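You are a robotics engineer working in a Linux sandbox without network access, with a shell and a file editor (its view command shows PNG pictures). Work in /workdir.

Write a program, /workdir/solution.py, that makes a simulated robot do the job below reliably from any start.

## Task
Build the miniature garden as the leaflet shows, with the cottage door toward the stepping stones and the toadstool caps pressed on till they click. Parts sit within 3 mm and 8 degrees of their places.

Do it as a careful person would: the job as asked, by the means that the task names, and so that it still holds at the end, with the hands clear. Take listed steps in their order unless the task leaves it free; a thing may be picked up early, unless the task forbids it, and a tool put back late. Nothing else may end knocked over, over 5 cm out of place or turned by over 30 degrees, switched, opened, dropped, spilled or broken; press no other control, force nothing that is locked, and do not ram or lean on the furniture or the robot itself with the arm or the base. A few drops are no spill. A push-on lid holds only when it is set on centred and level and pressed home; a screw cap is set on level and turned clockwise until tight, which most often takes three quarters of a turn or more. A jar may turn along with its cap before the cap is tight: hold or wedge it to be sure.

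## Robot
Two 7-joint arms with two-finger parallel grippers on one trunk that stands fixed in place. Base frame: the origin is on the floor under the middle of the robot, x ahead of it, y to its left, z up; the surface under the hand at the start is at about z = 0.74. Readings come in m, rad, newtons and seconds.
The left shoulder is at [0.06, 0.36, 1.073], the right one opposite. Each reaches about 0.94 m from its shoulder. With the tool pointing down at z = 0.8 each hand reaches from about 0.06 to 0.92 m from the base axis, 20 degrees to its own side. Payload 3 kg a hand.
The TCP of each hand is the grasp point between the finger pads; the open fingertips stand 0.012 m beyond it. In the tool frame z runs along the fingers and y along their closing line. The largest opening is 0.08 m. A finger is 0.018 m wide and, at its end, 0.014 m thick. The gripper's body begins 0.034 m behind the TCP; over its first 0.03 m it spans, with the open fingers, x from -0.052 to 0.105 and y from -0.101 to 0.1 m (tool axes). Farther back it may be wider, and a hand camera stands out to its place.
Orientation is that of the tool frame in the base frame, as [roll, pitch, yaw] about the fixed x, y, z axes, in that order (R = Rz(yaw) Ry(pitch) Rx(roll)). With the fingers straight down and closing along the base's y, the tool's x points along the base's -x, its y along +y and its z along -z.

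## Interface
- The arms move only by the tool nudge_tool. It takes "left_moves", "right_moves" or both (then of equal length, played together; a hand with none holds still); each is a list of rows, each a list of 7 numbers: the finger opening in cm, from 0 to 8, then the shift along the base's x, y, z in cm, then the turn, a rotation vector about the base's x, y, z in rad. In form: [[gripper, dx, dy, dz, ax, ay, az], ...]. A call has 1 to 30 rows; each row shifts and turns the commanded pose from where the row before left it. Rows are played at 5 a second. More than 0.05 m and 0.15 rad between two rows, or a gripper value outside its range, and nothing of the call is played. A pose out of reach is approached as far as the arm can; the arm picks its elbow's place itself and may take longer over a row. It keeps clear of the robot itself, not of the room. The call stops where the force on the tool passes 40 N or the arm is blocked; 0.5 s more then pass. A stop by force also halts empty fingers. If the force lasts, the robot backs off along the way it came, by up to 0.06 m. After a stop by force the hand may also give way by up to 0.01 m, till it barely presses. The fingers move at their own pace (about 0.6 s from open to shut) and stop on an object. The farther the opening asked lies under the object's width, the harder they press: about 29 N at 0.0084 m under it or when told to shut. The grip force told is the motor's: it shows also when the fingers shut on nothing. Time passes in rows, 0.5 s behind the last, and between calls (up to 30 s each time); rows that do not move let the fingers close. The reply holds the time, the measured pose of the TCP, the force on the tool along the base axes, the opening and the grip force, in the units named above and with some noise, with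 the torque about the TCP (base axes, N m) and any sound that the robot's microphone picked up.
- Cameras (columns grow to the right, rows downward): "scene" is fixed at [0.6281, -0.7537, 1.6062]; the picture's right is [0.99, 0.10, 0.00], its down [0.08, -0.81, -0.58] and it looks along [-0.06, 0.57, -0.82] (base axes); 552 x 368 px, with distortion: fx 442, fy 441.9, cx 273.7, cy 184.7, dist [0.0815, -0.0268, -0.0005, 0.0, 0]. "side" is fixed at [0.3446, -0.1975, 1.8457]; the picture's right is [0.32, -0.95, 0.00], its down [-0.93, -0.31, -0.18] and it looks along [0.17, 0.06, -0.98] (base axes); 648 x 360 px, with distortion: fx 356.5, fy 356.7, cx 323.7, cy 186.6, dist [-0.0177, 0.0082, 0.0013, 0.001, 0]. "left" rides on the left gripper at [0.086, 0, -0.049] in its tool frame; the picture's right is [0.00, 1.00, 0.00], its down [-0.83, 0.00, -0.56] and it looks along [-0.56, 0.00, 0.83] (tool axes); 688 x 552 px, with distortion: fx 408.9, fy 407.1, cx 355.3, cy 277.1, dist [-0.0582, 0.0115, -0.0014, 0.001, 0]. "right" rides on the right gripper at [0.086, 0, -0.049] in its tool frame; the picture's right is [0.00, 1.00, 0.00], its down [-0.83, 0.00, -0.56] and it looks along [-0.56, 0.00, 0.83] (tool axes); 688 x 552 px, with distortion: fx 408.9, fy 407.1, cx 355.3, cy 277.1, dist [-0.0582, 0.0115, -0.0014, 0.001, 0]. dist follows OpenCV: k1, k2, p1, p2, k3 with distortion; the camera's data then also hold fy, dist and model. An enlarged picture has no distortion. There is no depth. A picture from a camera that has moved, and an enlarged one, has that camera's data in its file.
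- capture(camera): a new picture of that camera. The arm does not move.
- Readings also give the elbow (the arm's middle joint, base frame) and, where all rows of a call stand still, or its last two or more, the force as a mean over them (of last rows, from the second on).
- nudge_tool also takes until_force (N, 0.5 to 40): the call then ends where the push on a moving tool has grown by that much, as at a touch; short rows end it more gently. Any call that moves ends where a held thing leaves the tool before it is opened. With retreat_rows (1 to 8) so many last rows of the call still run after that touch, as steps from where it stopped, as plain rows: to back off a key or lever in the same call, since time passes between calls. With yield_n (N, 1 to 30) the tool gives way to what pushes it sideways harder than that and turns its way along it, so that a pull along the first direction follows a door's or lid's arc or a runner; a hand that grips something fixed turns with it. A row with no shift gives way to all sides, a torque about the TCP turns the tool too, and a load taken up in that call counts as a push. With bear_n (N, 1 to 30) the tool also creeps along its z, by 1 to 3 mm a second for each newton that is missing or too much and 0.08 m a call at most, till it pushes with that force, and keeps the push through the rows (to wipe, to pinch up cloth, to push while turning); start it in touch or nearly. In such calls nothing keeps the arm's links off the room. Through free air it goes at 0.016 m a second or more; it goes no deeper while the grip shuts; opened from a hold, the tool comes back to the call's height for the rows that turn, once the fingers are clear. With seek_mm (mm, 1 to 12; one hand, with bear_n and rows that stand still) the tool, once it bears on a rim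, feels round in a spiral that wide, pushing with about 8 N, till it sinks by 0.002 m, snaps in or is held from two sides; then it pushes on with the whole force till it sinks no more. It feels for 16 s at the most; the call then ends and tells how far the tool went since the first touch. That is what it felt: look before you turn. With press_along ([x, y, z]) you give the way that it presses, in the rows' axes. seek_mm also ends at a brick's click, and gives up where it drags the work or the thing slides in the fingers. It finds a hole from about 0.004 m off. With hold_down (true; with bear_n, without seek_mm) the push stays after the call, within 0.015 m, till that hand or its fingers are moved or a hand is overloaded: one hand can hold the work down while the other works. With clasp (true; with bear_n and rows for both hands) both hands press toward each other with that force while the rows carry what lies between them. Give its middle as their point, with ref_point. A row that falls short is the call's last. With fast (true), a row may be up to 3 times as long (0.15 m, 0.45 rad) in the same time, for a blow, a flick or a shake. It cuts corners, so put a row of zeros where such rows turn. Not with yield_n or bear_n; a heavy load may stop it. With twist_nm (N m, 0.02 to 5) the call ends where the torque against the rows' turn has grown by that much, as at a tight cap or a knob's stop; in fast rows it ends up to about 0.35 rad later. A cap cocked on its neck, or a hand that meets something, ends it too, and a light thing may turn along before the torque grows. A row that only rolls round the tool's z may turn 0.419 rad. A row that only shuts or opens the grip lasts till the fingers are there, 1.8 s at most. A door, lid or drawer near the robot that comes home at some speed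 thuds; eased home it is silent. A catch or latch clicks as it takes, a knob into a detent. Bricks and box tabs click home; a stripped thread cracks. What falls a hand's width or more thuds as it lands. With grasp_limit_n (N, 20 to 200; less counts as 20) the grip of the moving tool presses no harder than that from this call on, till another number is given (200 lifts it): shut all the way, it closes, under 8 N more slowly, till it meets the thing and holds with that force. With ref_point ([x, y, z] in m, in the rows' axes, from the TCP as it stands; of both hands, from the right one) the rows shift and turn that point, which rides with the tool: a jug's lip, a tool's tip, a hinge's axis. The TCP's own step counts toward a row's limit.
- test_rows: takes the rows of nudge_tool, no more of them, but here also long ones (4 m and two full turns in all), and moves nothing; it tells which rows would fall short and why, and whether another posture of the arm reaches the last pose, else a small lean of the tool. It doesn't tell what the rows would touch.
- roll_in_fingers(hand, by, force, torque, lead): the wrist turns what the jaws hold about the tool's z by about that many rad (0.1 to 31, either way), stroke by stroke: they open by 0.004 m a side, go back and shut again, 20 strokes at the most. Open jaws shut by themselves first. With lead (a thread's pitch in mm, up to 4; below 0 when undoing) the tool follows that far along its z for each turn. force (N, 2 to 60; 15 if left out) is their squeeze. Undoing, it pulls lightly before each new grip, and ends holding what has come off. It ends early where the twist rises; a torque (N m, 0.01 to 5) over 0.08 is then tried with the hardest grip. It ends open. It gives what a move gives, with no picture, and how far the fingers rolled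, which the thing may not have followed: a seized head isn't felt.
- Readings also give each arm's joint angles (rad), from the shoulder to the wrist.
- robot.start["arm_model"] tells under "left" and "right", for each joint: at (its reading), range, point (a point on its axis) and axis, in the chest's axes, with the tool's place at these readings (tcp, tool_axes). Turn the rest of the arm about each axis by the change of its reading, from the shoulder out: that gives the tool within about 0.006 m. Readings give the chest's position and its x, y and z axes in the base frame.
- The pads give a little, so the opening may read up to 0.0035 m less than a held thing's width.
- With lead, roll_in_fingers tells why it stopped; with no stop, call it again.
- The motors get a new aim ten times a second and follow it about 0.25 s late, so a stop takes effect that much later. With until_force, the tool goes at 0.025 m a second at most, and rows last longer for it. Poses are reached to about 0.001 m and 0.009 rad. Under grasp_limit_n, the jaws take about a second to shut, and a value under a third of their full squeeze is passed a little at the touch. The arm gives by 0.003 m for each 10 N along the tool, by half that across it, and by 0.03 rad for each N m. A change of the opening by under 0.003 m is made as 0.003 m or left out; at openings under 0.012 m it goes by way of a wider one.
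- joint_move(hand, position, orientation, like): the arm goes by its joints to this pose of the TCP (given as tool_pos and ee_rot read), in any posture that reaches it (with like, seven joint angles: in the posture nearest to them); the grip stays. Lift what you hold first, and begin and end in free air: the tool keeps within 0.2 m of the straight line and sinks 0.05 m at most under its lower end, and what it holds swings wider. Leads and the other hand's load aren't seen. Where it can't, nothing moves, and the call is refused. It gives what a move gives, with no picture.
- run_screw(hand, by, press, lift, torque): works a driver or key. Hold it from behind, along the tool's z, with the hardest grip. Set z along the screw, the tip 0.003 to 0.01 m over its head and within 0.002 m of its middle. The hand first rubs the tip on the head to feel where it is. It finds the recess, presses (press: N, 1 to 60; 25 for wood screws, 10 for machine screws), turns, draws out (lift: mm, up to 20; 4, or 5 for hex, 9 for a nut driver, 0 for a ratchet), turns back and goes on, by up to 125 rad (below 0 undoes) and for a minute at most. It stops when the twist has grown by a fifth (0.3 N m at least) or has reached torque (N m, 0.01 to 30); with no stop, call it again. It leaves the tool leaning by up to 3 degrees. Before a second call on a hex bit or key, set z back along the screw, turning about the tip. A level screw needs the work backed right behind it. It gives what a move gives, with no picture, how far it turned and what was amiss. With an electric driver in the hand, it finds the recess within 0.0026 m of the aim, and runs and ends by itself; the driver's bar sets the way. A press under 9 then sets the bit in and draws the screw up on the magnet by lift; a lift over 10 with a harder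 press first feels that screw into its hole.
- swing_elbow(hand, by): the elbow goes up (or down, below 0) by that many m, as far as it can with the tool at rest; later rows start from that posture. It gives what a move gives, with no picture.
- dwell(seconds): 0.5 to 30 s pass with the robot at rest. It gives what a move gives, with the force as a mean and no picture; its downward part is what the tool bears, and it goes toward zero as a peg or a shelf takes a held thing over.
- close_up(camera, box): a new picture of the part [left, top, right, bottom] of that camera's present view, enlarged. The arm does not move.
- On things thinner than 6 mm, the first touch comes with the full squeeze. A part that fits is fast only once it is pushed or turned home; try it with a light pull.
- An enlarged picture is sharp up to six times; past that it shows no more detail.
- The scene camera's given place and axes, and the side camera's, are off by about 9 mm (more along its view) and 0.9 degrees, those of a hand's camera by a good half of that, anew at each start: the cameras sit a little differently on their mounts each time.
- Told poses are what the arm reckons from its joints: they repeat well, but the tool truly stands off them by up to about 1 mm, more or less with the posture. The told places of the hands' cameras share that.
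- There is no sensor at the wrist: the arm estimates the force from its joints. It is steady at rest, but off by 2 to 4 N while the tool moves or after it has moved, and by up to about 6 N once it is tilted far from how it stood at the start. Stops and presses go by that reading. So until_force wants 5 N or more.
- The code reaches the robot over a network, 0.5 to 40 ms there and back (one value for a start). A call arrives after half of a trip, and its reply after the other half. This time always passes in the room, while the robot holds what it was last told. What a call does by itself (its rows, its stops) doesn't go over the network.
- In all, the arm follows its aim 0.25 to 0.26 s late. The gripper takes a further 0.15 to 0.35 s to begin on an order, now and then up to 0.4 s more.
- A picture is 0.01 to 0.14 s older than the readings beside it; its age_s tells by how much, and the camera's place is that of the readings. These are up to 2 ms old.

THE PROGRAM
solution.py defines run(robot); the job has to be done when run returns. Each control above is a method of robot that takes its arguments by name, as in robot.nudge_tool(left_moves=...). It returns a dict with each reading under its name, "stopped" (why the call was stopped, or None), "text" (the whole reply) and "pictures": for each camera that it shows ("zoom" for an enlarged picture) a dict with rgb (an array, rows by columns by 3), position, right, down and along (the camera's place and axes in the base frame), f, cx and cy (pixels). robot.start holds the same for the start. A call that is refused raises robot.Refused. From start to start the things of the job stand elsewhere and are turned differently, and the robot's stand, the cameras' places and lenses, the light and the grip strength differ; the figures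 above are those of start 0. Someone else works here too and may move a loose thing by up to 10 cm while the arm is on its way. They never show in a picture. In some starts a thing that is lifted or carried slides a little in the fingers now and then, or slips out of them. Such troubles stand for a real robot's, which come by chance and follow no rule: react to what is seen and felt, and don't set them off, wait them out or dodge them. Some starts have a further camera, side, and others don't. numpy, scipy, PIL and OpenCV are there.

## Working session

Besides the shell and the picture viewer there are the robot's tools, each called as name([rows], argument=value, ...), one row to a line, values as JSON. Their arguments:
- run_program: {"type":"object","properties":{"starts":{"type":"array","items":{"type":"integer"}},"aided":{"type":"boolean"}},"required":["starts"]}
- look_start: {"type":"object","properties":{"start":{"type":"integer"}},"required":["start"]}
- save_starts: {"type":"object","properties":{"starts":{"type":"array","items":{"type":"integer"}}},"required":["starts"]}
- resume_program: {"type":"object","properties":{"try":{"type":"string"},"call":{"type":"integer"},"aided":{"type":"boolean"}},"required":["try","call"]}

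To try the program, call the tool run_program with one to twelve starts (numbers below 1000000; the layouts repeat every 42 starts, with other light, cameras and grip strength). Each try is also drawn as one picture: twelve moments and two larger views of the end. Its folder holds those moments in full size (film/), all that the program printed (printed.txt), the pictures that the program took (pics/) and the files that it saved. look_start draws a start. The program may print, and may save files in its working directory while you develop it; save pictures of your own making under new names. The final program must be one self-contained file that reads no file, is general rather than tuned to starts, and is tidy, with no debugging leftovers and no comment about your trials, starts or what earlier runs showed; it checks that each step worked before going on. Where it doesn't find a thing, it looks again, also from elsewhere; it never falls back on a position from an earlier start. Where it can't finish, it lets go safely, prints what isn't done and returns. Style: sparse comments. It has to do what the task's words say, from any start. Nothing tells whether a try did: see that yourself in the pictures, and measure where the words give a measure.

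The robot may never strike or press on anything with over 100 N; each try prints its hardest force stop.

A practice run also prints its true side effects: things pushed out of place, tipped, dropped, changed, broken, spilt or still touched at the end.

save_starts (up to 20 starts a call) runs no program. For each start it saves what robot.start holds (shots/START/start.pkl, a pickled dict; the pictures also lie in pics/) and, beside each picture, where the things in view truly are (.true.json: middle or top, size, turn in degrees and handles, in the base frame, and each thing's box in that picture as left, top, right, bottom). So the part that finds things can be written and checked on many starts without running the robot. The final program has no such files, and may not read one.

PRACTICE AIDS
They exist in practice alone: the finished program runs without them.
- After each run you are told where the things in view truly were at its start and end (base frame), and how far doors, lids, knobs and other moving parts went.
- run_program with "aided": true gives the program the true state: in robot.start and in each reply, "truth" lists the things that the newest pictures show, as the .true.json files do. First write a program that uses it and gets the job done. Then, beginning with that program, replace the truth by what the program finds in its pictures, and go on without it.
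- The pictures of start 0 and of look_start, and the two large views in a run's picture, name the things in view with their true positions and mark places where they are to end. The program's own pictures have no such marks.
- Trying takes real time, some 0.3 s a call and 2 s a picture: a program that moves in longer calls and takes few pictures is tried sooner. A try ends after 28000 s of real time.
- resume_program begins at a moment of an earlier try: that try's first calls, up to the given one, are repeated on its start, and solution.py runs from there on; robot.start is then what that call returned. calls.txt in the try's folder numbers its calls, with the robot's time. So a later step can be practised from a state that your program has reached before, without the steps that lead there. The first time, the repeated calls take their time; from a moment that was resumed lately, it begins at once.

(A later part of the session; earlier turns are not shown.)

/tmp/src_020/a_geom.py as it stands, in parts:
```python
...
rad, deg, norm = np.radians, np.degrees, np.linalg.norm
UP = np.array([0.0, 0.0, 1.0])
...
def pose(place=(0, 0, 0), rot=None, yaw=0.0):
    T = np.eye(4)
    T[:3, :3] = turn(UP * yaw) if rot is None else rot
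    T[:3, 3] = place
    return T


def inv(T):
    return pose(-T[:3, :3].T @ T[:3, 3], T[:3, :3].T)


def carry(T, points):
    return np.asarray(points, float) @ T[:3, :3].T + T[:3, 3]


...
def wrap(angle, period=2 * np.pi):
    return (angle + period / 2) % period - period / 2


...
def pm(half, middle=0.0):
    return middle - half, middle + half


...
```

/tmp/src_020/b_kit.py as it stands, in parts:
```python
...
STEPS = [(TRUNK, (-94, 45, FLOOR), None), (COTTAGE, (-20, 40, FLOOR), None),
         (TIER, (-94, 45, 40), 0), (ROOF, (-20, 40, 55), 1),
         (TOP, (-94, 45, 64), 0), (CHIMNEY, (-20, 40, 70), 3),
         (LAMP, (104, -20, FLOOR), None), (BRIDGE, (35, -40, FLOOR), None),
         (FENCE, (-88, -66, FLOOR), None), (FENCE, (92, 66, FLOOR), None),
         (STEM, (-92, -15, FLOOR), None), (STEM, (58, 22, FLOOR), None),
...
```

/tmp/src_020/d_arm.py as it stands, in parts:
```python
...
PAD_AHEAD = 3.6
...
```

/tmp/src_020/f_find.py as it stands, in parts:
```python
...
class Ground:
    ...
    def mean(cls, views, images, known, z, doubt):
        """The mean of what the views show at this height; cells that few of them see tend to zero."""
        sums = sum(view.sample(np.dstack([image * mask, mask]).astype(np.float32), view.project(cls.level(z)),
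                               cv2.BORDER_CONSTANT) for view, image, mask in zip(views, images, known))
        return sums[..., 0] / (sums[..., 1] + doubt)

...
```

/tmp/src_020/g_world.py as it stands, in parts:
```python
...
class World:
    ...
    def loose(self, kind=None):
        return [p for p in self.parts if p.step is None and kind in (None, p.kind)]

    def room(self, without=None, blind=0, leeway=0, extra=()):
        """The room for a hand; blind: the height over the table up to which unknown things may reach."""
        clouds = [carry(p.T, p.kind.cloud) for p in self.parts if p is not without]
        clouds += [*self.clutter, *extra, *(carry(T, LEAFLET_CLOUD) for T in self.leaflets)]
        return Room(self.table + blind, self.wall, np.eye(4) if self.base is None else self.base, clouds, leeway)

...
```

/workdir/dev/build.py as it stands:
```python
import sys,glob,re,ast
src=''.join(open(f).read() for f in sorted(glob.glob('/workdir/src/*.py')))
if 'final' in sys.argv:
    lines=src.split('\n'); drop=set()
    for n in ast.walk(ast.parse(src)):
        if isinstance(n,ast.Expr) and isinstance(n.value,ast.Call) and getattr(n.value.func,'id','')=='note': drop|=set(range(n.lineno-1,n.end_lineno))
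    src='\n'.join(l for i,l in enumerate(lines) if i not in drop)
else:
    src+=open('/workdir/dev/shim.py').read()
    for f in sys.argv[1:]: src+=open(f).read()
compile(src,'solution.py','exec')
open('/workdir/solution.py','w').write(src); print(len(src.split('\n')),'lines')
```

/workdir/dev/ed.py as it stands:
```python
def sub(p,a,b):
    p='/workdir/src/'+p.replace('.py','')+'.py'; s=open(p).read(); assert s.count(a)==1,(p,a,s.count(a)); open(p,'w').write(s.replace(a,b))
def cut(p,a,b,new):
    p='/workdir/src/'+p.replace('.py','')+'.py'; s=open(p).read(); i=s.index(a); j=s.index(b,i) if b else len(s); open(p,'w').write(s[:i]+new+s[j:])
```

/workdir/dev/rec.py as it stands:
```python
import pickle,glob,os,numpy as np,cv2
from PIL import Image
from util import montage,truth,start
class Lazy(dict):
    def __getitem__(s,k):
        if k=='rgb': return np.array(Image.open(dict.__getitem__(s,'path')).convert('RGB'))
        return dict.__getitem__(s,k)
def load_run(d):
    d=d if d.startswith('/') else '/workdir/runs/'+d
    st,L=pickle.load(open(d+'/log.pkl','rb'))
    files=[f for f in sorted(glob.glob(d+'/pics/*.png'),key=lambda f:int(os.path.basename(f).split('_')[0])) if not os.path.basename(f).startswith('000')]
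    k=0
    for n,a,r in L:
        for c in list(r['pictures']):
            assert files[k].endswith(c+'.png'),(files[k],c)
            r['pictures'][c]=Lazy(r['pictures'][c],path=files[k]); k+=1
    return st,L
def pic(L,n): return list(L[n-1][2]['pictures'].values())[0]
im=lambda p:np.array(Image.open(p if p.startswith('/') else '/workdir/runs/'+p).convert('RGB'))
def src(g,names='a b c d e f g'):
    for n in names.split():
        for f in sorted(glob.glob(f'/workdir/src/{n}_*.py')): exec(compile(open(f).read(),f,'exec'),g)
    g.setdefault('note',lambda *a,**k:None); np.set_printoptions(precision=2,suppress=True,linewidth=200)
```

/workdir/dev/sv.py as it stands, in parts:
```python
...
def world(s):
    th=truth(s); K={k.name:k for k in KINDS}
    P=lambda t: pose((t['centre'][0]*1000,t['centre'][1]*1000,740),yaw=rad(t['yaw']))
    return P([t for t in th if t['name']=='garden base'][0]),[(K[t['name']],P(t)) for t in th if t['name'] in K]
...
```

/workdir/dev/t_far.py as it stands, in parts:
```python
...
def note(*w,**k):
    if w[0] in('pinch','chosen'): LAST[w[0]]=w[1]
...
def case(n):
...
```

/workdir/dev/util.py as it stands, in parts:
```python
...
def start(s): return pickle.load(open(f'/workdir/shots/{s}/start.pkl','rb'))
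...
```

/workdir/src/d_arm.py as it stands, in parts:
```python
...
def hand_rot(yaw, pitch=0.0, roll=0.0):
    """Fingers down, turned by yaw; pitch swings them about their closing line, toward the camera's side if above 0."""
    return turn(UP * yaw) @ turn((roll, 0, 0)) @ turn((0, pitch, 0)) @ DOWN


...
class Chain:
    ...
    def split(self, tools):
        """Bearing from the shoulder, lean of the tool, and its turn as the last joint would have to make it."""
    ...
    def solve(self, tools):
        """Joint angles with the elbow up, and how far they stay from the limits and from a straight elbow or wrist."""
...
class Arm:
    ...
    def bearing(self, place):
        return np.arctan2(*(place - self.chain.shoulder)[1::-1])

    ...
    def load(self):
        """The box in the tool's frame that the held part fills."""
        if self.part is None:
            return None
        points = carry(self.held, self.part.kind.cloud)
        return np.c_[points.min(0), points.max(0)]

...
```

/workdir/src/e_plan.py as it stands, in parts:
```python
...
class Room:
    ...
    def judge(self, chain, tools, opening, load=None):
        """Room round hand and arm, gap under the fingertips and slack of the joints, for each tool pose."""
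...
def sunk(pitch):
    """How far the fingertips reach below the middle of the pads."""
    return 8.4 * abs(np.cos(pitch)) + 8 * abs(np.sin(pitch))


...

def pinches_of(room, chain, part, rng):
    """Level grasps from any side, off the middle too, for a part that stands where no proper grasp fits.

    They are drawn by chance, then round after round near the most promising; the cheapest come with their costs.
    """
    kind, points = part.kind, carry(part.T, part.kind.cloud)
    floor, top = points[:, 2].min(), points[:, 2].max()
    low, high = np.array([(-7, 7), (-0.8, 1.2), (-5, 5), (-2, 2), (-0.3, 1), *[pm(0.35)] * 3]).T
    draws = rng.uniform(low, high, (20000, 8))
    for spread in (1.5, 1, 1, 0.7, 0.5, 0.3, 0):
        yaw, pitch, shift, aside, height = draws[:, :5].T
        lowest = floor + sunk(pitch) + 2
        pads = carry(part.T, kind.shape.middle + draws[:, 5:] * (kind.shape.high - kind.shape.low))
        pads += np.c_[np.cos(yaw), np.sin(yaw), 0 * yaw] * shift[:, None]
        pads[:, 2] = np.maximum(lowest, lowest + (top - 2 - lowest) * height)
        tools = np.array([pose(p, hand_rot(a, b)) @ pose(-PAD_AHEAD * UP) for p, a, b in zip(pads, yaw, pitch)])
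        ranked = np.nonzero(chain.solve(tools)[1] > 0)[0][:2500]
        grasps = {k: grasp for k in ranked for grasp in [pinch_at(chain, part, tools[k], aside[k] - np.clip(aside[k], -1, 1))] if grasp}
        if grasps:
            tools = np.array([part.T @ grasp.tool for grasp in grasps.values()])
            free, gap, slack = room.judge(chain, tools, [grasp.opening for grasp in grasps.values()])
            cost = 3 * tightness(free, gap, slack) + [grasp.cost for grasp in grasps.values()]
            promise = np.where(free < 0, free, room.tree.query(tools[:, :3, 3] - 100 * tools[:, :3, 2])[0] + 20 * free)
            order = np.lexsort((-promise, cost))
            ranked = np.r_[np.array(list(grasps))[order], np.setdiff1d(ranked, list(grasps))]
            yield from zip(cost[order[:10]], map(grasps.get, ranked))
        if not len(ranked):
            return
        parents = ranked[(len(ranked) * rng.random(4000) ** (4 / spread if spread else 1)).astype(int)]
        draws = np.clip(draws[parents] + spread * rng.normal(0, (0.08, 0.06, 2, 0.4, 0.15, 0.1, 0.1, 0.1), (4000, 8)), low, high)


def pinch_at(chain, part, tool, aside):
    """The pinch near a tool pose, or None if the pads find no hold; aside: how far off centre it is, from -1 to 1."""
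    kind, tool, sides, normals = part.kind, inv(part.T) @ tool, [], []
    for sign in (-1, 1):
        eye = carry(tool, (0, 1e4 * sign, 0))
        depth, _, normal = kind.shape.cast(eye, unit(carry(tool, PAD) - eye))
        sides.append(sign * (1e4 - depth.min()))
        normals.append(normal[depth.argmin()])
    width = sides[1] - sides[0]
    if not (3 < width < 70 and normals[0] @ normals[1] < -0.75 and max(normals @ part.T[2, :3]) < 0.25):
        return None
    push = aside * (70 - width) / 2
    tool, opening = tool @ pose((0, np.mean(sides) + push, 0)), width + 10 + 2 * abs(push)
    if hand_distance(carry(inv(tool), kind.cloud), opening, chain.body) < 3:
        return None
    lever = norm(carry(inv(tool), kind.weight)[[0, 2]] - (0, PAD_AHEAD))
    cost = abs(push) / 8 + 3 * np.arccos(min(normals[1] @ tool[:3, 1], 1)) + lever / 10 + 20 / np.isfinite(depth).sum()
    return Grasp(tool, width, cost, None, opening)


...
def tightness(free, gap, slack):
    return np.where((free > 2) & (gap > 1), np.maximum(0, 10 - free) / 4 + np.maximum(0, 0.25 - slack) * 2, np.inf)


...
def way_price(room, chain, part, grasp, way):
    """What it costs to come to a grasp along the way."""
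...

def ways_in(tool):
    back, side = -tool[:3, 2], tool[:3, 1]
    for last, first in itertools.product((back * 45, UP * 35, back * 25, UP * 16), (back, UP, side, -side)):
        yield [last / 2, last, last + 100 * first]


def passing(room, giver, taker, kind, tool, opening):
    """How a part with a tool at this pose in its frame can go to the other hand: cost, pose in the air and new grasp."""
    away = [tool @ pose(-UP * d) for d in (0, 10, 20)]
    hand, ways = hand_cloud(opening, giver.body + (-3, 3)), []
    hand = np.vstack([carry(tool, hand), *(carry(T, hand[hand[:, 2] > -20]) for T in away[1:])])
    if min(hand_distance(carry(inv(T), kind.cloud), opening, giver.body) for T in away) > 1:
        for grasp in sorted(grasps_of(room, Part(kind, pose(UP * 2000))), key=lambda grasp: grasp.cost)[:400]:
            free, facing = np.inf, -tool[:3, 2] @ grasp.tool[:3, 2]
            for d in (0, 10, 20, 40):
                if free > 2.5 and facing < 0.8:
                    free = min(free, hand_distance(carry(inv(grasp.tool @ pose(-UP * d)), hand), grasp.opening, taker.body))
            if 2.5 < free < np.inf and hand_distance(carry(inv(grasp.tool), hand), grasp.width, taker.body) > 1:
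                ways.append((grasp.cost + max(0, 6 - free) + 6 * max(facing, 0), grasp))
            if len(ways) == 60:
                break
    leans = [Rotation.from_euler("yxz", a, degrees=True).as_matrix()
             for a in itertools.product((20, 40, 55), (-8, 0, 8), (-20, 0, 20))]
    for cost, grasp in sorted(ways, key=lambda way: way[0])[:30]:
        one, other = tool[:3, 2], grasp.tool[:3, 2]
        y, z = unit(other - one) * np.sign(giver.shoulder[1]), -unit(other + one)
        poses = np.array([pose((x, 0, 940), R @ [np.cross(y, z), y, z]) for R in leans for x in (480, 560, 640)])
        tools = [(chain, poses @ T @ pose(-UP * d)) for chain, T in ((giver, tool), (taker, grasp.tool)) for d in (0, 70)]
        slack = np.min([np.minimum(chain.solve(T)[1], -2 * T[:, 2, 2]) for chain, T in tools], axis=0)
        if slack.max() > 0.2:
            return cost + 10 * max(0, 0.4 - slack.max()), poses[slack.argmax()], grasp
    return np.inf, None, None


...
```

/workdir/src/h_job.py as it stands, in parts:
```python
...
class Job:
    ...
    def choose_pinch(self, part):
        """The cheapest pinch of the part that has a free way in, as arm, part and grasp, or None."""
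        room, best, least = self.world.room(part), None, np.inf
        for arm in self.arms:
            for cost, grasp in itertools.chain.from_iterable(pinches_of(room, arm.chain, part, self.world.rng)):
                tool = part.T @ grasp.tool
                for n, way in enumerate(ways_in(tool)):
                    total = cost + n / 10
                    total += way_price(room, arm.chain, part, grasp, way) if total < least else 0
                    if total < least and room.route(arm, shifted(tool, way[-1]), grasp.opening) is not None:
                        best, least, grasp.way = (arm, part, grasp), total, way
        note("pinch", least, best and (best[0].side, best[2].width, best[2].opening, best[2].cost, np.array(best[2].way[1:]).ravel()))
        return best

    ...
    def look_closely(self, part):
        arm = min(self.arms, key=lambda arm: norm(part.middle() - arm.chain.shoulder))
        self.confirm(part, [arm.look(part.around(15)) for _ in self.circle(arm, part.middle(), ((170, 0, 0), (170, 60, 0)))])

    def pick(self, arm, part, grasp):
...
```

```bash
cd /workdir/dev; python3 - <<'E'
from ed import *
cut('e_plan','def pinches_of(','def pinch_at(','''def pinches_of(room, chain, part, rng):
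    """Level grasps from any side, off the middle too, for a part that stands where no proper grasp fits.

    They are drawn by chance, then round after round near the best so far of each direction; gives costs and grasps.
    """
    kind, points = part.kind, carry(part.T, part.kind.cloud)
    floor, top = points[:, 2].min(), points[:, 2].max()
    low, high = np.array([(-7, 7), (-0.8, 1.2), (-5, 5), (-2, 2), (-0.3, 1), *[pm(0.35)] * 3]).T
    draws, best = rng.uniform(low, high, (20000, 8)), {}
    for spread in (1, 1, 1, 0.7, 0.5, 0.3, 0.3):
        yaw, pitch, shift, aside, height = draws[:, :5].T
        lowest = floor + sunk(pitch) + 2
        pads = carry(part.T, kind.shape.middle + draws[:, 5:] * (kind.shape.high - kind.shape.low))
        pads += np.c_[np.cos(yaw), np.sin(yaw), 0 * yaw] * shift[:, None]
        pads[:, 2] = np.maximum(lowest, lowest + (top - 2 - lowest) * height)
        tools = np.array([pose(p, hand_rot(a, b)) @ pose(-PAD_AHEAD * UP) for p, a, b in zip(pads, yaw, pitch)])
        reached = np.nonzero(chain.solve(tools)[1] > 0)[0][:2500]
        grasps = [pinch_at(chain, part, tools[k], aside[k] - np.clip(aside[k], -1, 1)) for k in reached]
        merit, held = np.full((len(grasps), 2), np.inf), [n for n, grasp in enumerate(grasps) if grasp]
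        if held:
            free, gap, slack = room.judge(chain, [part.T @ grasps[n].tool for n in held], [grasps[n].opening for n in held])
            merit[held] = np.c_[3 * tightness(free, gap, slack) + [grasps[n].cost for n in held], -free]
        for k, grasp, (cost, stuck) in zip(reached, grasps, merit):
            direction = wrap(yaw[k]) // 0.1, pitch[k] // 0.1
            if (cost, stuck) <= best.get(direction, (np.inf, np.inf))[:2]:
                best[direction] = cost, stuck, draws[k], grasp
        if not best:
            break
        noise = spread * rng.normal(0, (0.06, 0.06, 2, 0.5, 0.2, 0.12, 0.12, 0.12), (4000, 8))
        draws = np.clip(rng.choice([draw for _, _, draw, _ in best.values()], 4000) + noise, low, high)
    return sorted(((cost, grasp) for cost, _, _, grasp in best.values() if np.isfinite(cost)), key=lambda found: found[0])


''')
sub('h_job','for cost, grasp in itertools.chain.from_iterable(pinches_of(room, arm.chain, part, self.world.rng)):','for cost, grasp in pinches_of(room, arm.chain, part, self.world.rng)[:30]:')
E
cat > t_far3.py <<'E'
from t_far import *
import replay
for n in eval(sys.argv[1]):
    j,part,desc=case(n); room=j.world.room(part); arm=min(j.arms,key=lambda a:norm(a.chain.shoulder-part.T[:3,3])); t=time.time()
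    b=arm.bearing(part.T[:3,3]); L=list(pinches_of(room,arm.chain,part,j.world.rng)); print(desc,round(time.time()-t)); out=[]
    for cost,g in L[:12]:
        tool=part.T@g.tool; ws=[way_price(room,arm.chain,part,g,way) for way in ways_in(tool)]
        out.append(f'c{cost:.0f} y{deg(wrap(np.arctan2(tool[1,2],tool[0,2])-b)):.0f} p{deg(np.arccos(-tool[2,2])):.0f} w{np.isfinite(ws).sum()}')
    print('  ',len(L),out)
E
(OMP_NUM_THREADS=1 python3 t_far3.py "[-1,-2,114,23,31,54,21]" > /tmp/f0.txt &  OMP_NUM_THREADS=1 python3 t_far3.py "[-3,39,41,115,131,137]" > /tmp/f1.txt; wait); cat /tmp/f0.txt /tmp/f1.txt
```

```text
real43 19
   10 ['c7 y-6 p33 w1', 'c7 y-5 p32 w1', 'c8 y-6 p35 w1', 'c8 y-5 p35 w0', 'c8 y1 p33 w0', 'c8 y-11 p33 w1', 'c8 y-13 p35 w1', 'c9 y1 p36 w0', 'c13 y-17 p33 w1', 'c13 y-17 p36 w1']
real43 18
   10 ['c7 y-6 p34 w1', 'c7 y-5 p34 w0', 'c8 y-0 p35 w0', 'c8 y1 p34 w0', 'c8 y-12 p34 w1', 'c8 y1 p35 w0', 'c8 y-9 p34 w1', 'c9 y-12 p35 w1', 'c12 y-17 p33 w1', 'c13 y-16 p38 w1']
114 lower fir tier   side -1 reach 885 lx 129 gap 54 wall 66 yaw -154 12
   4 ['c4 y39 p46 w8', 'c4 y38 p45 w8', 'c4 y39 p46 w8', 'c5 y40 p46 w8']
23 picket fence     side -1 reach 886 lx 149 gap 20 wall 68 yaw -98 15
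   4 ['c7 y38 p56 w3', 'c7 y39 p58 w2', 'c7 y36 p56 w2', 'c7 y36 p58 w0']
31 cottage roof     side -1 reach 873 lx 116 gap 30 wall 79 yaw -82 14
   6 ['c7 y40 p52 w8', 'c7 y43 p49 w8', 'c8 y40 p44 w8', 'c9 y38 p45 w8', 'c9 y37 p51 w4', 'c9 y38 p52 w3']
54 toadstool cap    side -1 reach 879 lx 91 gap 73 wall 123 yaw 52 14
   25 ['c4 y38 p46 w8', 'c4 y39 p44 w8', 'c5 y9 p37 w2', 'c5 y9 p34 w2', 'c6 y7 p37 w3', 'c6 y7 p40 w0', 'c6 y7 p41 w2', 'c6 y6 p33 w8', 'c7 y1 p37 w6', 'c8 y1 p33 w12', 'c8 y0 p41 w3', 'c8 y38 p52 w5']
21 footbridge       side -1 reach 887 lx 68 gap 55 wall 115 yaw -97 15
   12 ['c8 y36 p55 w3', 'c8 y18 p35 w10', 'c8 y21 p35 w9', 'c8 y41 p59 w2', 'c8 y43 p56 w5', 'c9 y19 p34 w9', 'c9 y29 p34 w12', 'c9 y20 p34 w9', 'c9 y28 p35 w11', 'c12 y39 p58 w2', 'c14 y32 p36 w11', 'c14 y14 p36 w10']
real43 18
   10 ['c7 y0 p33 w0', 'c7 y-8 p34 w1', 'c8 y-11 p33 w1', 'c8 y1 p34 w0', 'c8 y-1 p35 w0', 'c8 y1 p35 w0', 'c8 y-6 p34 w0', 'c9 y-11 p35 w1', 'c13 y-17 p36 w1', 'c13 y-17 p34 w0']
39 toadstool stem   side -1 reach 881 lx 162 gap 21 wall 71 yaw -137 18
   2 ['c12 y-8 p33 w0', 'c13 y-9 p34 w0']
41 toadstool cap    side -1 reach 889 lx 70 gap 60 wall 115 yaw -118 12
   0 []
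115 cottage roof     side -1 reach 877 lx 92 gap 30 wall 124 yaw 173 13
   0 []
131 chimney          side  1 reach 890 lx 144 gap 29 wall 67 yaw -116 15
   0 []
137 toadstool stem   side -1 reach 891 lx 95 gap 65 wall 111 yaw 139 15
   6 ['c12 y7 p42 w0', 'c12 y24 p38 w9', 'c13 y8 p39 w0', 'c15 y25 p34 w9', 'c15 y5 p36 w2', 'c16 y6 p34 w7']
```

```bash
cd /workdir/dev; python3 - <<'E'
from ed import *
cut('e_plan','def ways_in(','def passing(','''def ways_in(tool):
    back, side = -tool[:3, 2], tool[:3, 1]
    for last in (back * 45, UP * 35, back * 25, UP * 16):
        for first in (back, UP, side, -side, back / 3 + side, back / 3 - side):
            yield [last / 2, last, last + 100 * first]


''')
E
cat /tmp/f?.txt >/dev/null
(OMP_NUM_THREADS=1 timeout 570 python3 t_far.py "range(140,240,2)" > /tmp/f0.txt &  OMP_NUM_THREADS=1 timeout 570 python3 t_far.py "range(141,240,2)" > /tmp/f1.txt; wait); cat /tmp/f0.txt /tmp/f1.txt | grep -c " G "; cat /tmp/f0.txt /tmp/f1.txt | grep -v " G "
```

```text
61
142 lower fir tier   side  1 reach 873 lx 105 gap 46 wall 98 yaw 68 P 3.4 (48, np.float64(2.6)) [ 0.46 -0.57 -0.68] 17
158 fir top          side  1 reach 891 lx 102 gap 24 wall 73 yaw -57 NONE inf None None 13
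160 lamp post        side -1 reach 822 lx 73 gap 48 wall 131 yaw 4 P 2.9 (16, np.float64(2.9)) [ 0.37  0.61 -0.7 ] 18
162 picket fence     side -1 reach 827 lx 119 gap 39 wall 127 yaw 85 P 2.4 (17, np.float64(2.4)) [ 0.23  0.44 -0.87] 20
164 toadstool stem   side -1 reach 885 lx 88 gap 39 wall 118 yaw 116 P 6.5 (16, np.float64(3.0)) [ 0.61  0.53 -0.59] 23
166 toadstool cap    side  1 reach 888 lx 135 gap 54 wall 78 yaw 60 P 9.5 (31, np.float64(4.8)) [ 0.46 -0.55 -0.7 ] 19
170 lower fir tier   side -1 reach 877 lx 79 gap 54 wall 125 yaw 115 P 4.2 (52, np.float64(2.1)) [ 0.56  0.48 -0.68] 19
188 lamp post        side  1 reach 889 lx 87 gap 74 wall 117 yaw 118 P 5.4 (17, np.float64(4.8)) [ 0.57 -0.21 -0.8 ] 18
192 toadstool stem   side -1 reach 890 lx 130 gap 41 wall 60 yaw -104 NONE inf None None 20
198 lower fir tier   side -1 reach 877 lx 158 gap 32 wall 74 yaw 130 P 3.9 (47, np.float64(2.6)) [ 0.53  0.46 -0.71] 17
202 lamp post        side  1 reach 832 lx 88 gap 65 wall 124 yaw -24 P 2.6 (14, np.float64(2.4)) [ 0.44 -0.31 -0.84] 21
212 lower fir tier   side  1 reach 851 lx 118 gap 64 wall 101 yaw 71 P 1.6 (52, np.float64(1.5)) [ 0.36 -0.23 -0.9 ] 16
214 fir top          side -1 reach 885 lx 165 gap 97 wall 66 yaw 8 P 2.9 (37, np.float64(1.8)) [ 0.56 -0.01 -0.83] 16
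216 lamp post        side -1 reach 871 lx 135 gap 69 wall 79 yaw 13 P 3.6 (16, np.float64(3.2)) [ 0.57  0.44 -0.7 ] 15
218 picket fence     side  1 reach 871 lx 52 gap 36 wall 137 yaw 49 P 3.4 (52, np.float64(3.2)) [ 0.49 -0.2  -0.85] 18
224 fir trunk        side -1 reach 877 lx 127 gap 40 wall 73 yaw 12 P 7.7 (8, np.float64(4.9)) [ 0.57  0.65 -0.5 ] 22
226 lower fir tier   side -1 reach 867 lx 147 gap 36 wall 83 yaw -134 P 2.8 (48, np.float64(2.2)) [ 0.53  0.5  -0.69] 17
230 lamp post        side -1 reach 817 lx 113 gap 40 wall 133 yaw 105 P 2.8 (16, np.float64(2.8)) [ 0.38  0.63 -0.68] 17
232 picket fence     side -1 reach 855 lx 55 gap 47 wall 146 yaw 148 P 1.7 (57, np.float64(1.7)) [ 0.52  0.46 -0.72] 18
234 toadstool stem   side -1 reach 885 lx 80 gap 37 wall 123 yaw -16 P 7.1 (15, np.float64(3.6)) [ 0.6   0.58 -0.55] 21
143 cottage roof     side -1 reach 873 lx 63 gap 79 wall 129 yaw -67 P 2.5 (66, np.float64(1.8)) [ 0.57  0.01 -0.82] 17
145 chimney          side  1 reach 891 lx 136 gap 41 wall 79 yaw -51 NONE inf None None 17
147 footbridge       side -1 reach 871 lx 57 gap 27 wall 131 yaw -81 P 3.9 (61, np.float64(3.8)) [ 0.47  0.25 -0.85] 18
153 toadstool cap    side -1 reach 884 lx 81 gap 47 wall 118 yaw 175 P 17.5 (30, np.float64(3.3)) [ 0.58  0.5  -0.64] 18
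161 footbridge       side  1 reach 890 lx 103 gap 90 wall 112 yaw 93 P 3.6 (66, np.float64(1.9)) [ 0.64  0.02 -0.77] 23
167 toadstool cap    side -1 reach 887 lx 75 gap 49 wall 114 yaw -37 P 19.2 (31, np.float64(4.7)) [ 0.61  0.47 -0.64] 17
169 cottage          side  1 reach 891 lx 72 gap 91 wall 110 yaw 67 P 3.7 (53, np.float64(3.6)) [ 0.56 -0.06 -0.83] 21
171 cottage roof     side -1 reach 840 lx 110 gap 51 wall 110 yaw 178 P 3.2 (69, np.float64(3.0)) [ 0.43  0.59 -0.69] 17
173 chimney          side -1 reach 840 lx 127 gap 83 wall 110 yaw 90 P 2.5 (18, np.float64(2.5)) [ 0.42  0.25 -0.87] 20
183 cottage          side  1 reach 839 lx 79 gap 28 wall 114 yaw 76 P 2.9 (56, np.float64(2.9)) [ 0.38 -0.28 -0.88] 26
187 chimney          side -1 reach 854 lx 115 gap 74 wall 96 yaw 61 P 1.6 (16, np.float64(1.6)) [ 0.52  0.53 -0.67] 20
195 toadstool cap    side -1 reach 877 lx 147 gap 33 wall 79 yaw 91 P 7.4 (30, np.float64(3.4)) [ 0.47  0.54 -0.7 ] 19
203 footbridge       side -1 reach 874 lx 137 gap 79 wall 80 yaw 77 P 3.8 (70, np.float64(2.3)) [ 0.48  0.02 -0.88] 19
207 toadstool stem   side  1 reach 890 lx 96 gap 87 wall 115 yaw 115 P 5.5 (17, np.float64(3.4)) [ 0.64 -0.07 -0.77] 21
209 toadstool cap    side -1 reach 886 lx 111 gap 39 wall 70 yaw 142 NONE inf None None 15
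211 cottage          side -1 reach 886 lx 105 gap 73 wall 115 yaw 175 P 3.8 (47, np.float64(3.6)) [ 0.53  0.15 -0.83] 20
215 chimney          side -1 reach 836 lx 79 gap 68 wall 115 yaw -84 P 2.5 (17, np.float64(2.5)) [ 0.3   0.26 -0.92] 18
227 cottage roof     side -1 reach 879 lx 69 gap 23 wall 122 yaw 29 P 3.5 (50, np.float64(3.4)) [ 0.44  0.18 -0.88] 15
233 picket fence     side -1 reach 849 lx 140 gap 47 wall 102 yaw 6 P 4.3 (23, np.float64(4.2)) [ 0.48  0.49 -0.73] 20
```

```bash
cd /workdir/dev; cat shim.py; cat x_drop.py; tail -3 ../runs/020_start57/printed.txt; grep -E "STEP|hover|down|MISHAP" ../runs/020_start57/notes.txt | cut -c1-140 | head -60; cat stat3.py
```

```text
# ---------------------------------------------------------------- development only
import time as _time, pickle as _pickle, traceback as _tb
np.set_printoptions(precision=2, suppress=True, linewidth=200)
_LOG, _N, _F = [], [0], []


def note(*words, views=(), part=None, edges=None, world=None):
    if not _F:
        _F.append(open("notes.txt", "w"))
    print(_N[0], *[round(float(w), 2) if isinstance(w, (float, np.floating)) else w for w in words], file=_F[0], flush=True)
    if world is not None:
        _pickle.dump({**vars(world), "parts": [(p.kind.name, p.T, p.step) for p in world.parts]}, open("world.pkl", "wb"))
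    for v in views[-1:]:
        fn, T = (part[0].edges, part[1]) if part else edges
        im = v.rgb.copy()
        pts = carry(T, fn(carry(inv(T), v.eye))[0])
        for q in v.project(pts[v.unhidden(pts)]):
            cv2.circle(im, (int(np.clip(q[0], -99, 999) * 8), int(np.clip(q[1], -99, 999) * 8)), 7, (255, 0, 255), -1, cv2.LINE_AA, 3)
        cv2.imwrite("dbg_%03d_%s.jpg" % (_N[0], str(words[0])), im[::-1, ::-1, ::-1])


class _Rec:
    def __init__(self, robot):
        self._r, self.start, self.Refused = robot, robot.start, robot.Refused

    def __getattr__(self, name):
        def call(**k):
            _N[0] += 1
            r = getattr(self._r, name)(**k)
            _LOG.append((name, k, {**r, "pictures": {c: {**p, "rgb": None} for c, p in r.get("pictures", {}).items()}}))
            return r
        return call


def _verdict(rec):
    th = rec.capture(camera="scene")["truth"]
    th = th["things"] if isinstance(th, dict) else th
    P = lambda t: pose((t["centre"][0] * 1000, t["centre"][1] * 1000, t["foot_top_z"][0] * 1000), yaw=rad(t["yaw"]))
    base, bad, worst = [P(t) for t in th if t["name"] == "garden base"][0], [], np.zeros(3)
    for kind, seat, _ in STEPS[:14]:
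        c = [(inv(base @ pose(seat)) @ P(t), t["tilt"]) for t in th if t["name"] == kind.name]
        if not c:
            bad.append(kind.name + " unseen")
            continue
        o, tilt = min(c, key=lambda o: norm(o[0][:3, 3]))
        e = np.array([norm(o[:2, 3]), abs(o[2, 3]), max(tilt, abs(deg(wrap(yaw_of(o), kind.period))) if kind.keyed else 0)])
        if (e > (3, 3, 8)).any():
            bad.append(f"{kind.name} {e.round()}")
        else:
            worst = np.maximum(worst, e)
    print("VERDICT", bad[:3] or "ok", len(bad), worst)


_run = run


def run(robot):
    t = _time.time()
    try:
        rec = _Rec(robot)
        _run(rec)
        if "truth" in robot.start:
            _verdict(rec)
    except Exception:
        print(_tb.format_exc()[-700:])
    finally:
        print("real time", round(_time.time() - t), "cpu", round(_time.process_time()))
        _pickle.dump((robot.start, _LOG), open("log.pkl", "wb"))

# forced drops, to exercise the recovery
_play, _dropped, _drng = Arm.play, set(), [None]


def _dropping(self, poses, grip=None, **options):
    if _drng[0] is None:
        _drng[0] = np.random.default_rng(int(abs(self.robot.start["pictures"]["scene"]["position"][0]) * 1e4) + SEED)
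    if self.part is not None and len(poses) > 8 and not options and not self.trail and _STEP[0] not in _dropped:
        _dropped.add(_STEP[0])
        if _drng[0].random() < (0.9 if self.part.kind in (CAP, FENCE, ROOF) else 0.3):
            k = int(_drng[0].integers(0, len(poses) - 5))
            _play(self, poses[:k]) if k else None
            z = self.tool[2, 3]
            here = self.aim
            tipped = shifted(here, UP * 35) @ pose(rot=turn((0, _drng[0].uniform(0.7, 1.2), 0)))
            if _drng[0].random() < PTIP and k > 2 and (np.array(_JOB[0].world.room().judge(self.chain, self.chain.between(here, tipped, 20, 0.2), 60, self.load())).min(1) > (12, 12, 0.1)).all():
                self.line(tipped)
                _play(self, [self.aim] * 4, min(self.opening + 30, 80))
            else:
                _play(self, poses[k:k + 4], min(self.opening + 14, 80))
            _play(self, [self.aim] * 5, 0)
            th = self.robot.capture(camera="scene")["truth"]
            th = th["things"] if isinstance(th, dict) else th
            note("DROP", self.part.kind.name, self.tool[:3, 3], z, [(np.array(t["centre"]) * 1000, t["tilt"]) for t in th if t["name"] == self.part.kind.name])
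            return "the held thing left the tool"
    return _play(self, poses, grip, **options)


Arm.play = _dropping
_STEP, _carry = [0], Job.deliver


def _carry_out(self, arm, step):
    _STEP[0], _JOB[0] = step, self
    return _carry(self, arm, step)


Job.deliver = _carry_out
SEED, PDROP, PTIP, _JOB = 1, 0.5, 0.7, [None]
The garden is built.
VERDICT ok 0 [2.58 0.   2.  ]
real time 1276 cpu 166
38 STEP 0 fir trunk
49 hover1 [-0.32  0.17  9.71] [0.3 0.2 1. ]
50 hover [ 0.48 -0.69  9.51] [ 0.9 -0.2  0.2]
51 down [ 0.08 -0.49 -0.79] [0.1 0.1 1.4] 
56 STEP 1 cottage
69 hover1 [-0.48 -0.52  9.9 ] [ 0.2 -0.5  0.4]
70 hover [-0.09  0.51 10.4 ] [-0.3 -0.7 -0.5]
71 down [-0.03 -0.26 -0.7 ] [ 1.  -1.3  0.6] 
76 STEP 2 lower fir tier
89 hover1 [-0.01  0.32 40.45] [-0.8  0.  -0.5]
90 hover [-0.05  0.32 40.55] [-0.6  0.  -0.6]
91 down [ 0.82 -0.67 -0.65] [-1.  -1.   1.6] 
96 STEP 3 cottage roof
107 hover1 [-0.05 -0.02  9.91] [-1.1 -0.9  0.3]
108 hover [-0.05 -0.02  9.41] [-1.2 -1.   0.1]
109 down [ 0.05 -0.09 -0.09] [0.7 0.4 0.3] 
114 STEP 4 fir top
125 hover1 [ 0.29  0.05 17.13] [-0.5 -0.3  0.8]
126 hover [ 0.16  0.08 16.93] [-0.5 -0.1  0.5]
127 down [ 0.7  -0.11 -0.87] [-1.6 -0.2  8.6] 
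132 STEP 5 chimney
147 hover1 [-0.2  -0.29 18.45] [-0.2  0.8  2. ]
148 hover [-0.2  -0.29 18.55] [-0.3  0.9  2.1]
149 down [0.6  0.51 0.25] [-0.7  0.5  1.9] 
154 STEP 6 lamp post
166 hover1 [ 0.26 -0.51 10.64] [-0.2 -0.8 -1. ]
167 hover [ 0.26 -0.51 10.64] [-0.2 -0.9 -1.1]
168 down [-0.31  0.5  -0.56] [0.5 1.4 1. ] 
173 STEP 7 footbridge
190 hover1 [-0.09 -0.19 26.64] [-0.6 -0.1  0.1]
191 hover [-0.09 -0.19 26.74] [-0.6  0.   0.2]
192 down [ 0.13  0.71 -0.16] [-1.8 -0.2  1. ] 
203 STEP 7 footbridge
214 hover1 [ 0.42 -0.19 10.03] [ 0.1 -0.7  0.6]
215 hover [-0.29  0.11  9.93] [ 0.2 -1.3  0.2]
216 down [0.12 0.17 0.23] [ 0.9 -0.7  1.9] 
221 STEP 8 picket fence
233 hover1 [0.11 0.19 9.93] [ 0.1 -1.1  0.3]
234 hover [ 0.11  0.09 10.03] [ 0.2 -1.2  0.3]
235 down [ 0.6  -0.05  0.03] [-0.1 -1.9  1. ] 
240 STEP 9 picket fence
251 hover1 [ 0.3  -0.08 10.1 ] [ 1.7 -1.2  0.4]
252 hover [ 0.2  -0.08 10.1 ] [ 1.6 -1.2  0.4]
253 down [ 0.11 -0.63 -0.04] [-0.8 -1.1  1.2] 
258 STEP 10 toadstool stem
272 hover1 [0.   0.17 9.27] [-1.2  0.5  0.8]
273 hover [-0.03  0.11  9.37] [-1.2  0.5  0.8]
274 down [-0.47 -0.09 -0.43] [-0.5 -0.8  1.9] 
279 STEP 11 toadstool stem
291 hover1 [ 0.78  0.94 10.08] [-1.8 -0.9  2.5]
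292 hover [-0.42  0.64  9.88] [-0.1 -0.4  1.7]
293 down [-0.52  0.04 -0.42] [-0.7 -0.2  1.5] 
298 STEP 12 toadstool cap
312 hover1 [ 0.11 -0.65 10.16] [ 0.1 -0.6  0.8]
313 hover [0.08 0.26 9.75] [-0.4  0.2  0.6]
314 down [0.88 0.76 0.85] [-0.8  0.1  2. ] 
321 STEP 13 toadstool cap
335 hover1 [ 0.09 -0.41  9.93] [-0.2 -1.4  1.5]
336 hover [0.49 0.19 9.93] [ 1.1 -1.7  0.5]
337 down [ 0.99 -0.51  1.13] [-0.5 -0.8  2.7] 
import glob,re,sys,numpy as np,collections
R=[]
for p in sys.argv[1:]:
  for f in sorted(glob.glob(f'/workdir/runs/{p}*/notes.txt')):
    stage=False
    for l in open(f):
        w=l.split()
        if len(w)<2: continue
        if w[1]=='STEP': kind=' '.join(w[3:]); stage=False
        if w[1]=='stage': stage=True
        if w[1] in('down','hover'):
            v=[np.array(x.split(),float) for x in re.findall(r'\[([-\d\. e]*)\]',l)]
            if w[1]=='hover': h=v[0]; stop=False
            else: R.append((*h,*v[0],stage,stop))
        if w[1]=='stopped': stop=True
R=np.array(R)
for name,m in (('stage',R[:,6]==1),('jam',(R[:,6]==0)&(R[:,5]>4)),('in',(R[:,6]==0)&(abs(R[:,5])<2))):
    r=R[m]; print(name,len(r),'hover rms',r[:,:2].std(0).round(2),r[:,:2].mean(0).round(2),'down',r[:,3:5].std(0).round(2),r[:,3:5].mean(0).round(2),'slope',[np.polyfit(r[:,k],r[:,3+k],1).round(2) for k in (0,1)])
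```

```bash
cd /workdir/dev; cat > errs.py <<'E'
from replay import *
import collections
E=collections.defaultdict(list)
for pre in sys.argv[1:]:
  for d in sorted(glob.glob(f'/workdir/runs/{pre}*/log.pkl')):
    st,L=pickle.load(open(d,'rb')); r=L[-1][2]
    if 'truth' not in r: continue
    th=r['truth']; th=th['things'] if isinstance(th,dict) else th
    P = lambda t: pose((t["centre"][0] * 1000, t["centre"][1] * 1000, t["foot_top_z"][0] * 1000), yaw=rad(t["yaw"]))
    base=[P(t) for t in th if t["name"] == "garden base"][0]
    for s,(kind,seat,_) in enumerate(STEPS[:14]):
        c=[(inv(base@pose(seat))@P(t),t['tilt']) for t in th if t['name']==kind.name]
        if not c: continue
        o,tilt=min(c,key=lambda o:norm(o[0][:3,3]))
        if norm(o[:3,3])<8:
            E[s].append((*o[:3,3],tilt))
            if norm(o[:2,3])>1.9: print(d.split('/')[-2],kind.name,o[:3,3],tilt)
for s,e in E.items():
    e=np.array(e); print(STEPS[s][0].name,len(e),'mean',e.mean(0),'std',e.std(0),'max',norm(e[:,:2],axis=1).max().round(1))
print(th[0])
E
python3 errs.py 016 020
```

```text
016_start15 lower fir tier [-1.41  1.27  0.  ] 0
016_start42 chimney [-0.32  2.24  0.  ] 0
016_start52 toadstool stem [-5.23  0.62  2.  ] 94
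016_start53 fir top [-1.69  1.26  0.  ] 0
020_start57 lower fir tier [-1.24  2.26  0.  ] 0
020_start57 chimney [0.99 1.94 0.  ] 0
020_start57 toadstool stem [-0.68  1.9   0.  ] 0
020_start57 toadstool cap [-0.68  1.9   0.  ] 0
fir trunk 24 mean [-0.31  0.4   0.    0.  ] std [0.47 0.72 0.   0.  ] max 1.7
cottage 24 mean [-0.16  0.19  0.    0.  ] std [0.52 0.64 0.   0.  ] max 1.3
lower fir tier 24 mean [-0.44  0.25  0.    0.  ] std [0.72 0.92 0.   0.  ] max 2.6
cottage roof 24 mean [-0.15  0.09  0.    0.  ] std [0.74 0.72 0.   0.  ] max 1.6
fir top 24 mean [-0.24  0.17  0.    0.  ] std [0.72 0.78 0.   0.  ] max 2.1
chimney 24 mean [-0.2   0.28  0.    0.  ] std [0.78 0.93 0.   0.  ] max 2.3
lamp post 24 mean [-0.01  0.05  0.    0.  ] std [0.63 0.59 0.   0.  ] max 1.4
footbridge 24 mean [-0.09  0.13  0.    0.  ] std [0.59 0.61 0.   0.  ] max 1.6
picket fence 24 mean [0.02 0.27 0.   0.  ] std [0.69 0.66 0.   0.  ] max 1.6
picket fence 24 mean [ 0.09 -0.12  0.    0.  ] std [0.54 0.65 0.   0.  ] max 1.6
toadstool stem 24 mean [-0.39  0.29  0.08  3.92] std [ 1.16  0.66  0.4  18.78] max 5.3
toadstool stem 23 mean [0.12 0.07 0.   0.  ] std [0.47 0.64 0.   0.  ] max 1.4
toadstool cap 22 mean [-0.16  0.33  0.    0.  ] std [0.59 0.62 0.   0.  ] max 2.0
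toadstool cap 23 mean [0.12 0.07 0.   0.  ] std [0.47 0.64 0.   0.  ] max 1.4
{'name': 'garden base', 'centre': [0.542, -0.128, 0.752], 'size': [0.26, 0.17, 0.024], 'yaw': -95.0, 'tilt': 0, 'foot_top_z': [0.74, 0.764]}
```

```bash
cd /workdir/dev; cat > x_pinch.py <<'E'

# forced pinches, to exercise them
_fetch, _pinch_at, _forced, _prng, _mode = Job.fetch, pinch_at, set(), [None], [None]


def pinch_at(chain, part, tool, aside):
    if _mode[0] is not None:
        yaw, pitch, side = _mode[0]
        bearing = np.arctan2(*(tool[:3, 3] - chain.shoulder)[1::-1])
        if np.arccos(-tool[2, 2]) < pitch or abs(wrap(np.arctan2(tool[1, 2], tool[0, 2]) - bearing - yaw)) > 0.3:
            return None
        aside = side if side else aside
    return _pinch_at(chain, part, tool, aside)


def _pinching(self, step):
    if _prng[0] is None:
        _prng[0] = np.random.default_rng(int(abs(self.arms[0].robot.start["pictures"]["scene"]["position"][0]) * 1e4))
    rng, parts = _prng[0], self.world.loose(STEPS[step][0])
    if step not in _forced and parts:
        _forced.add(step)
        part = max(parts, key=lambda p: p.T[0, 3])
        if rng.random() < 0.7 and part.T[0, 3] > 560:
            self.look_closely(part)
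            _mode[0] = rng.uniform(-0.7, 0.7), rng.uniform(0.55, 0.8), rng.choice([0, 0, 0.8, -0.8])
            plan = self.choose_pinch(part)
            note("FORCED", part.kind.name, np.array(_mode[0]), plan is not None)
            _mode[0] = None
            if plan:
                self.pick(*plan)
                return plan[0]
    return _fetch(self, step)


Job.fetch = _pinching
E
cd ..; python3 dev/build.py dev/x_pinch.py
```

```text
2265 lines
```

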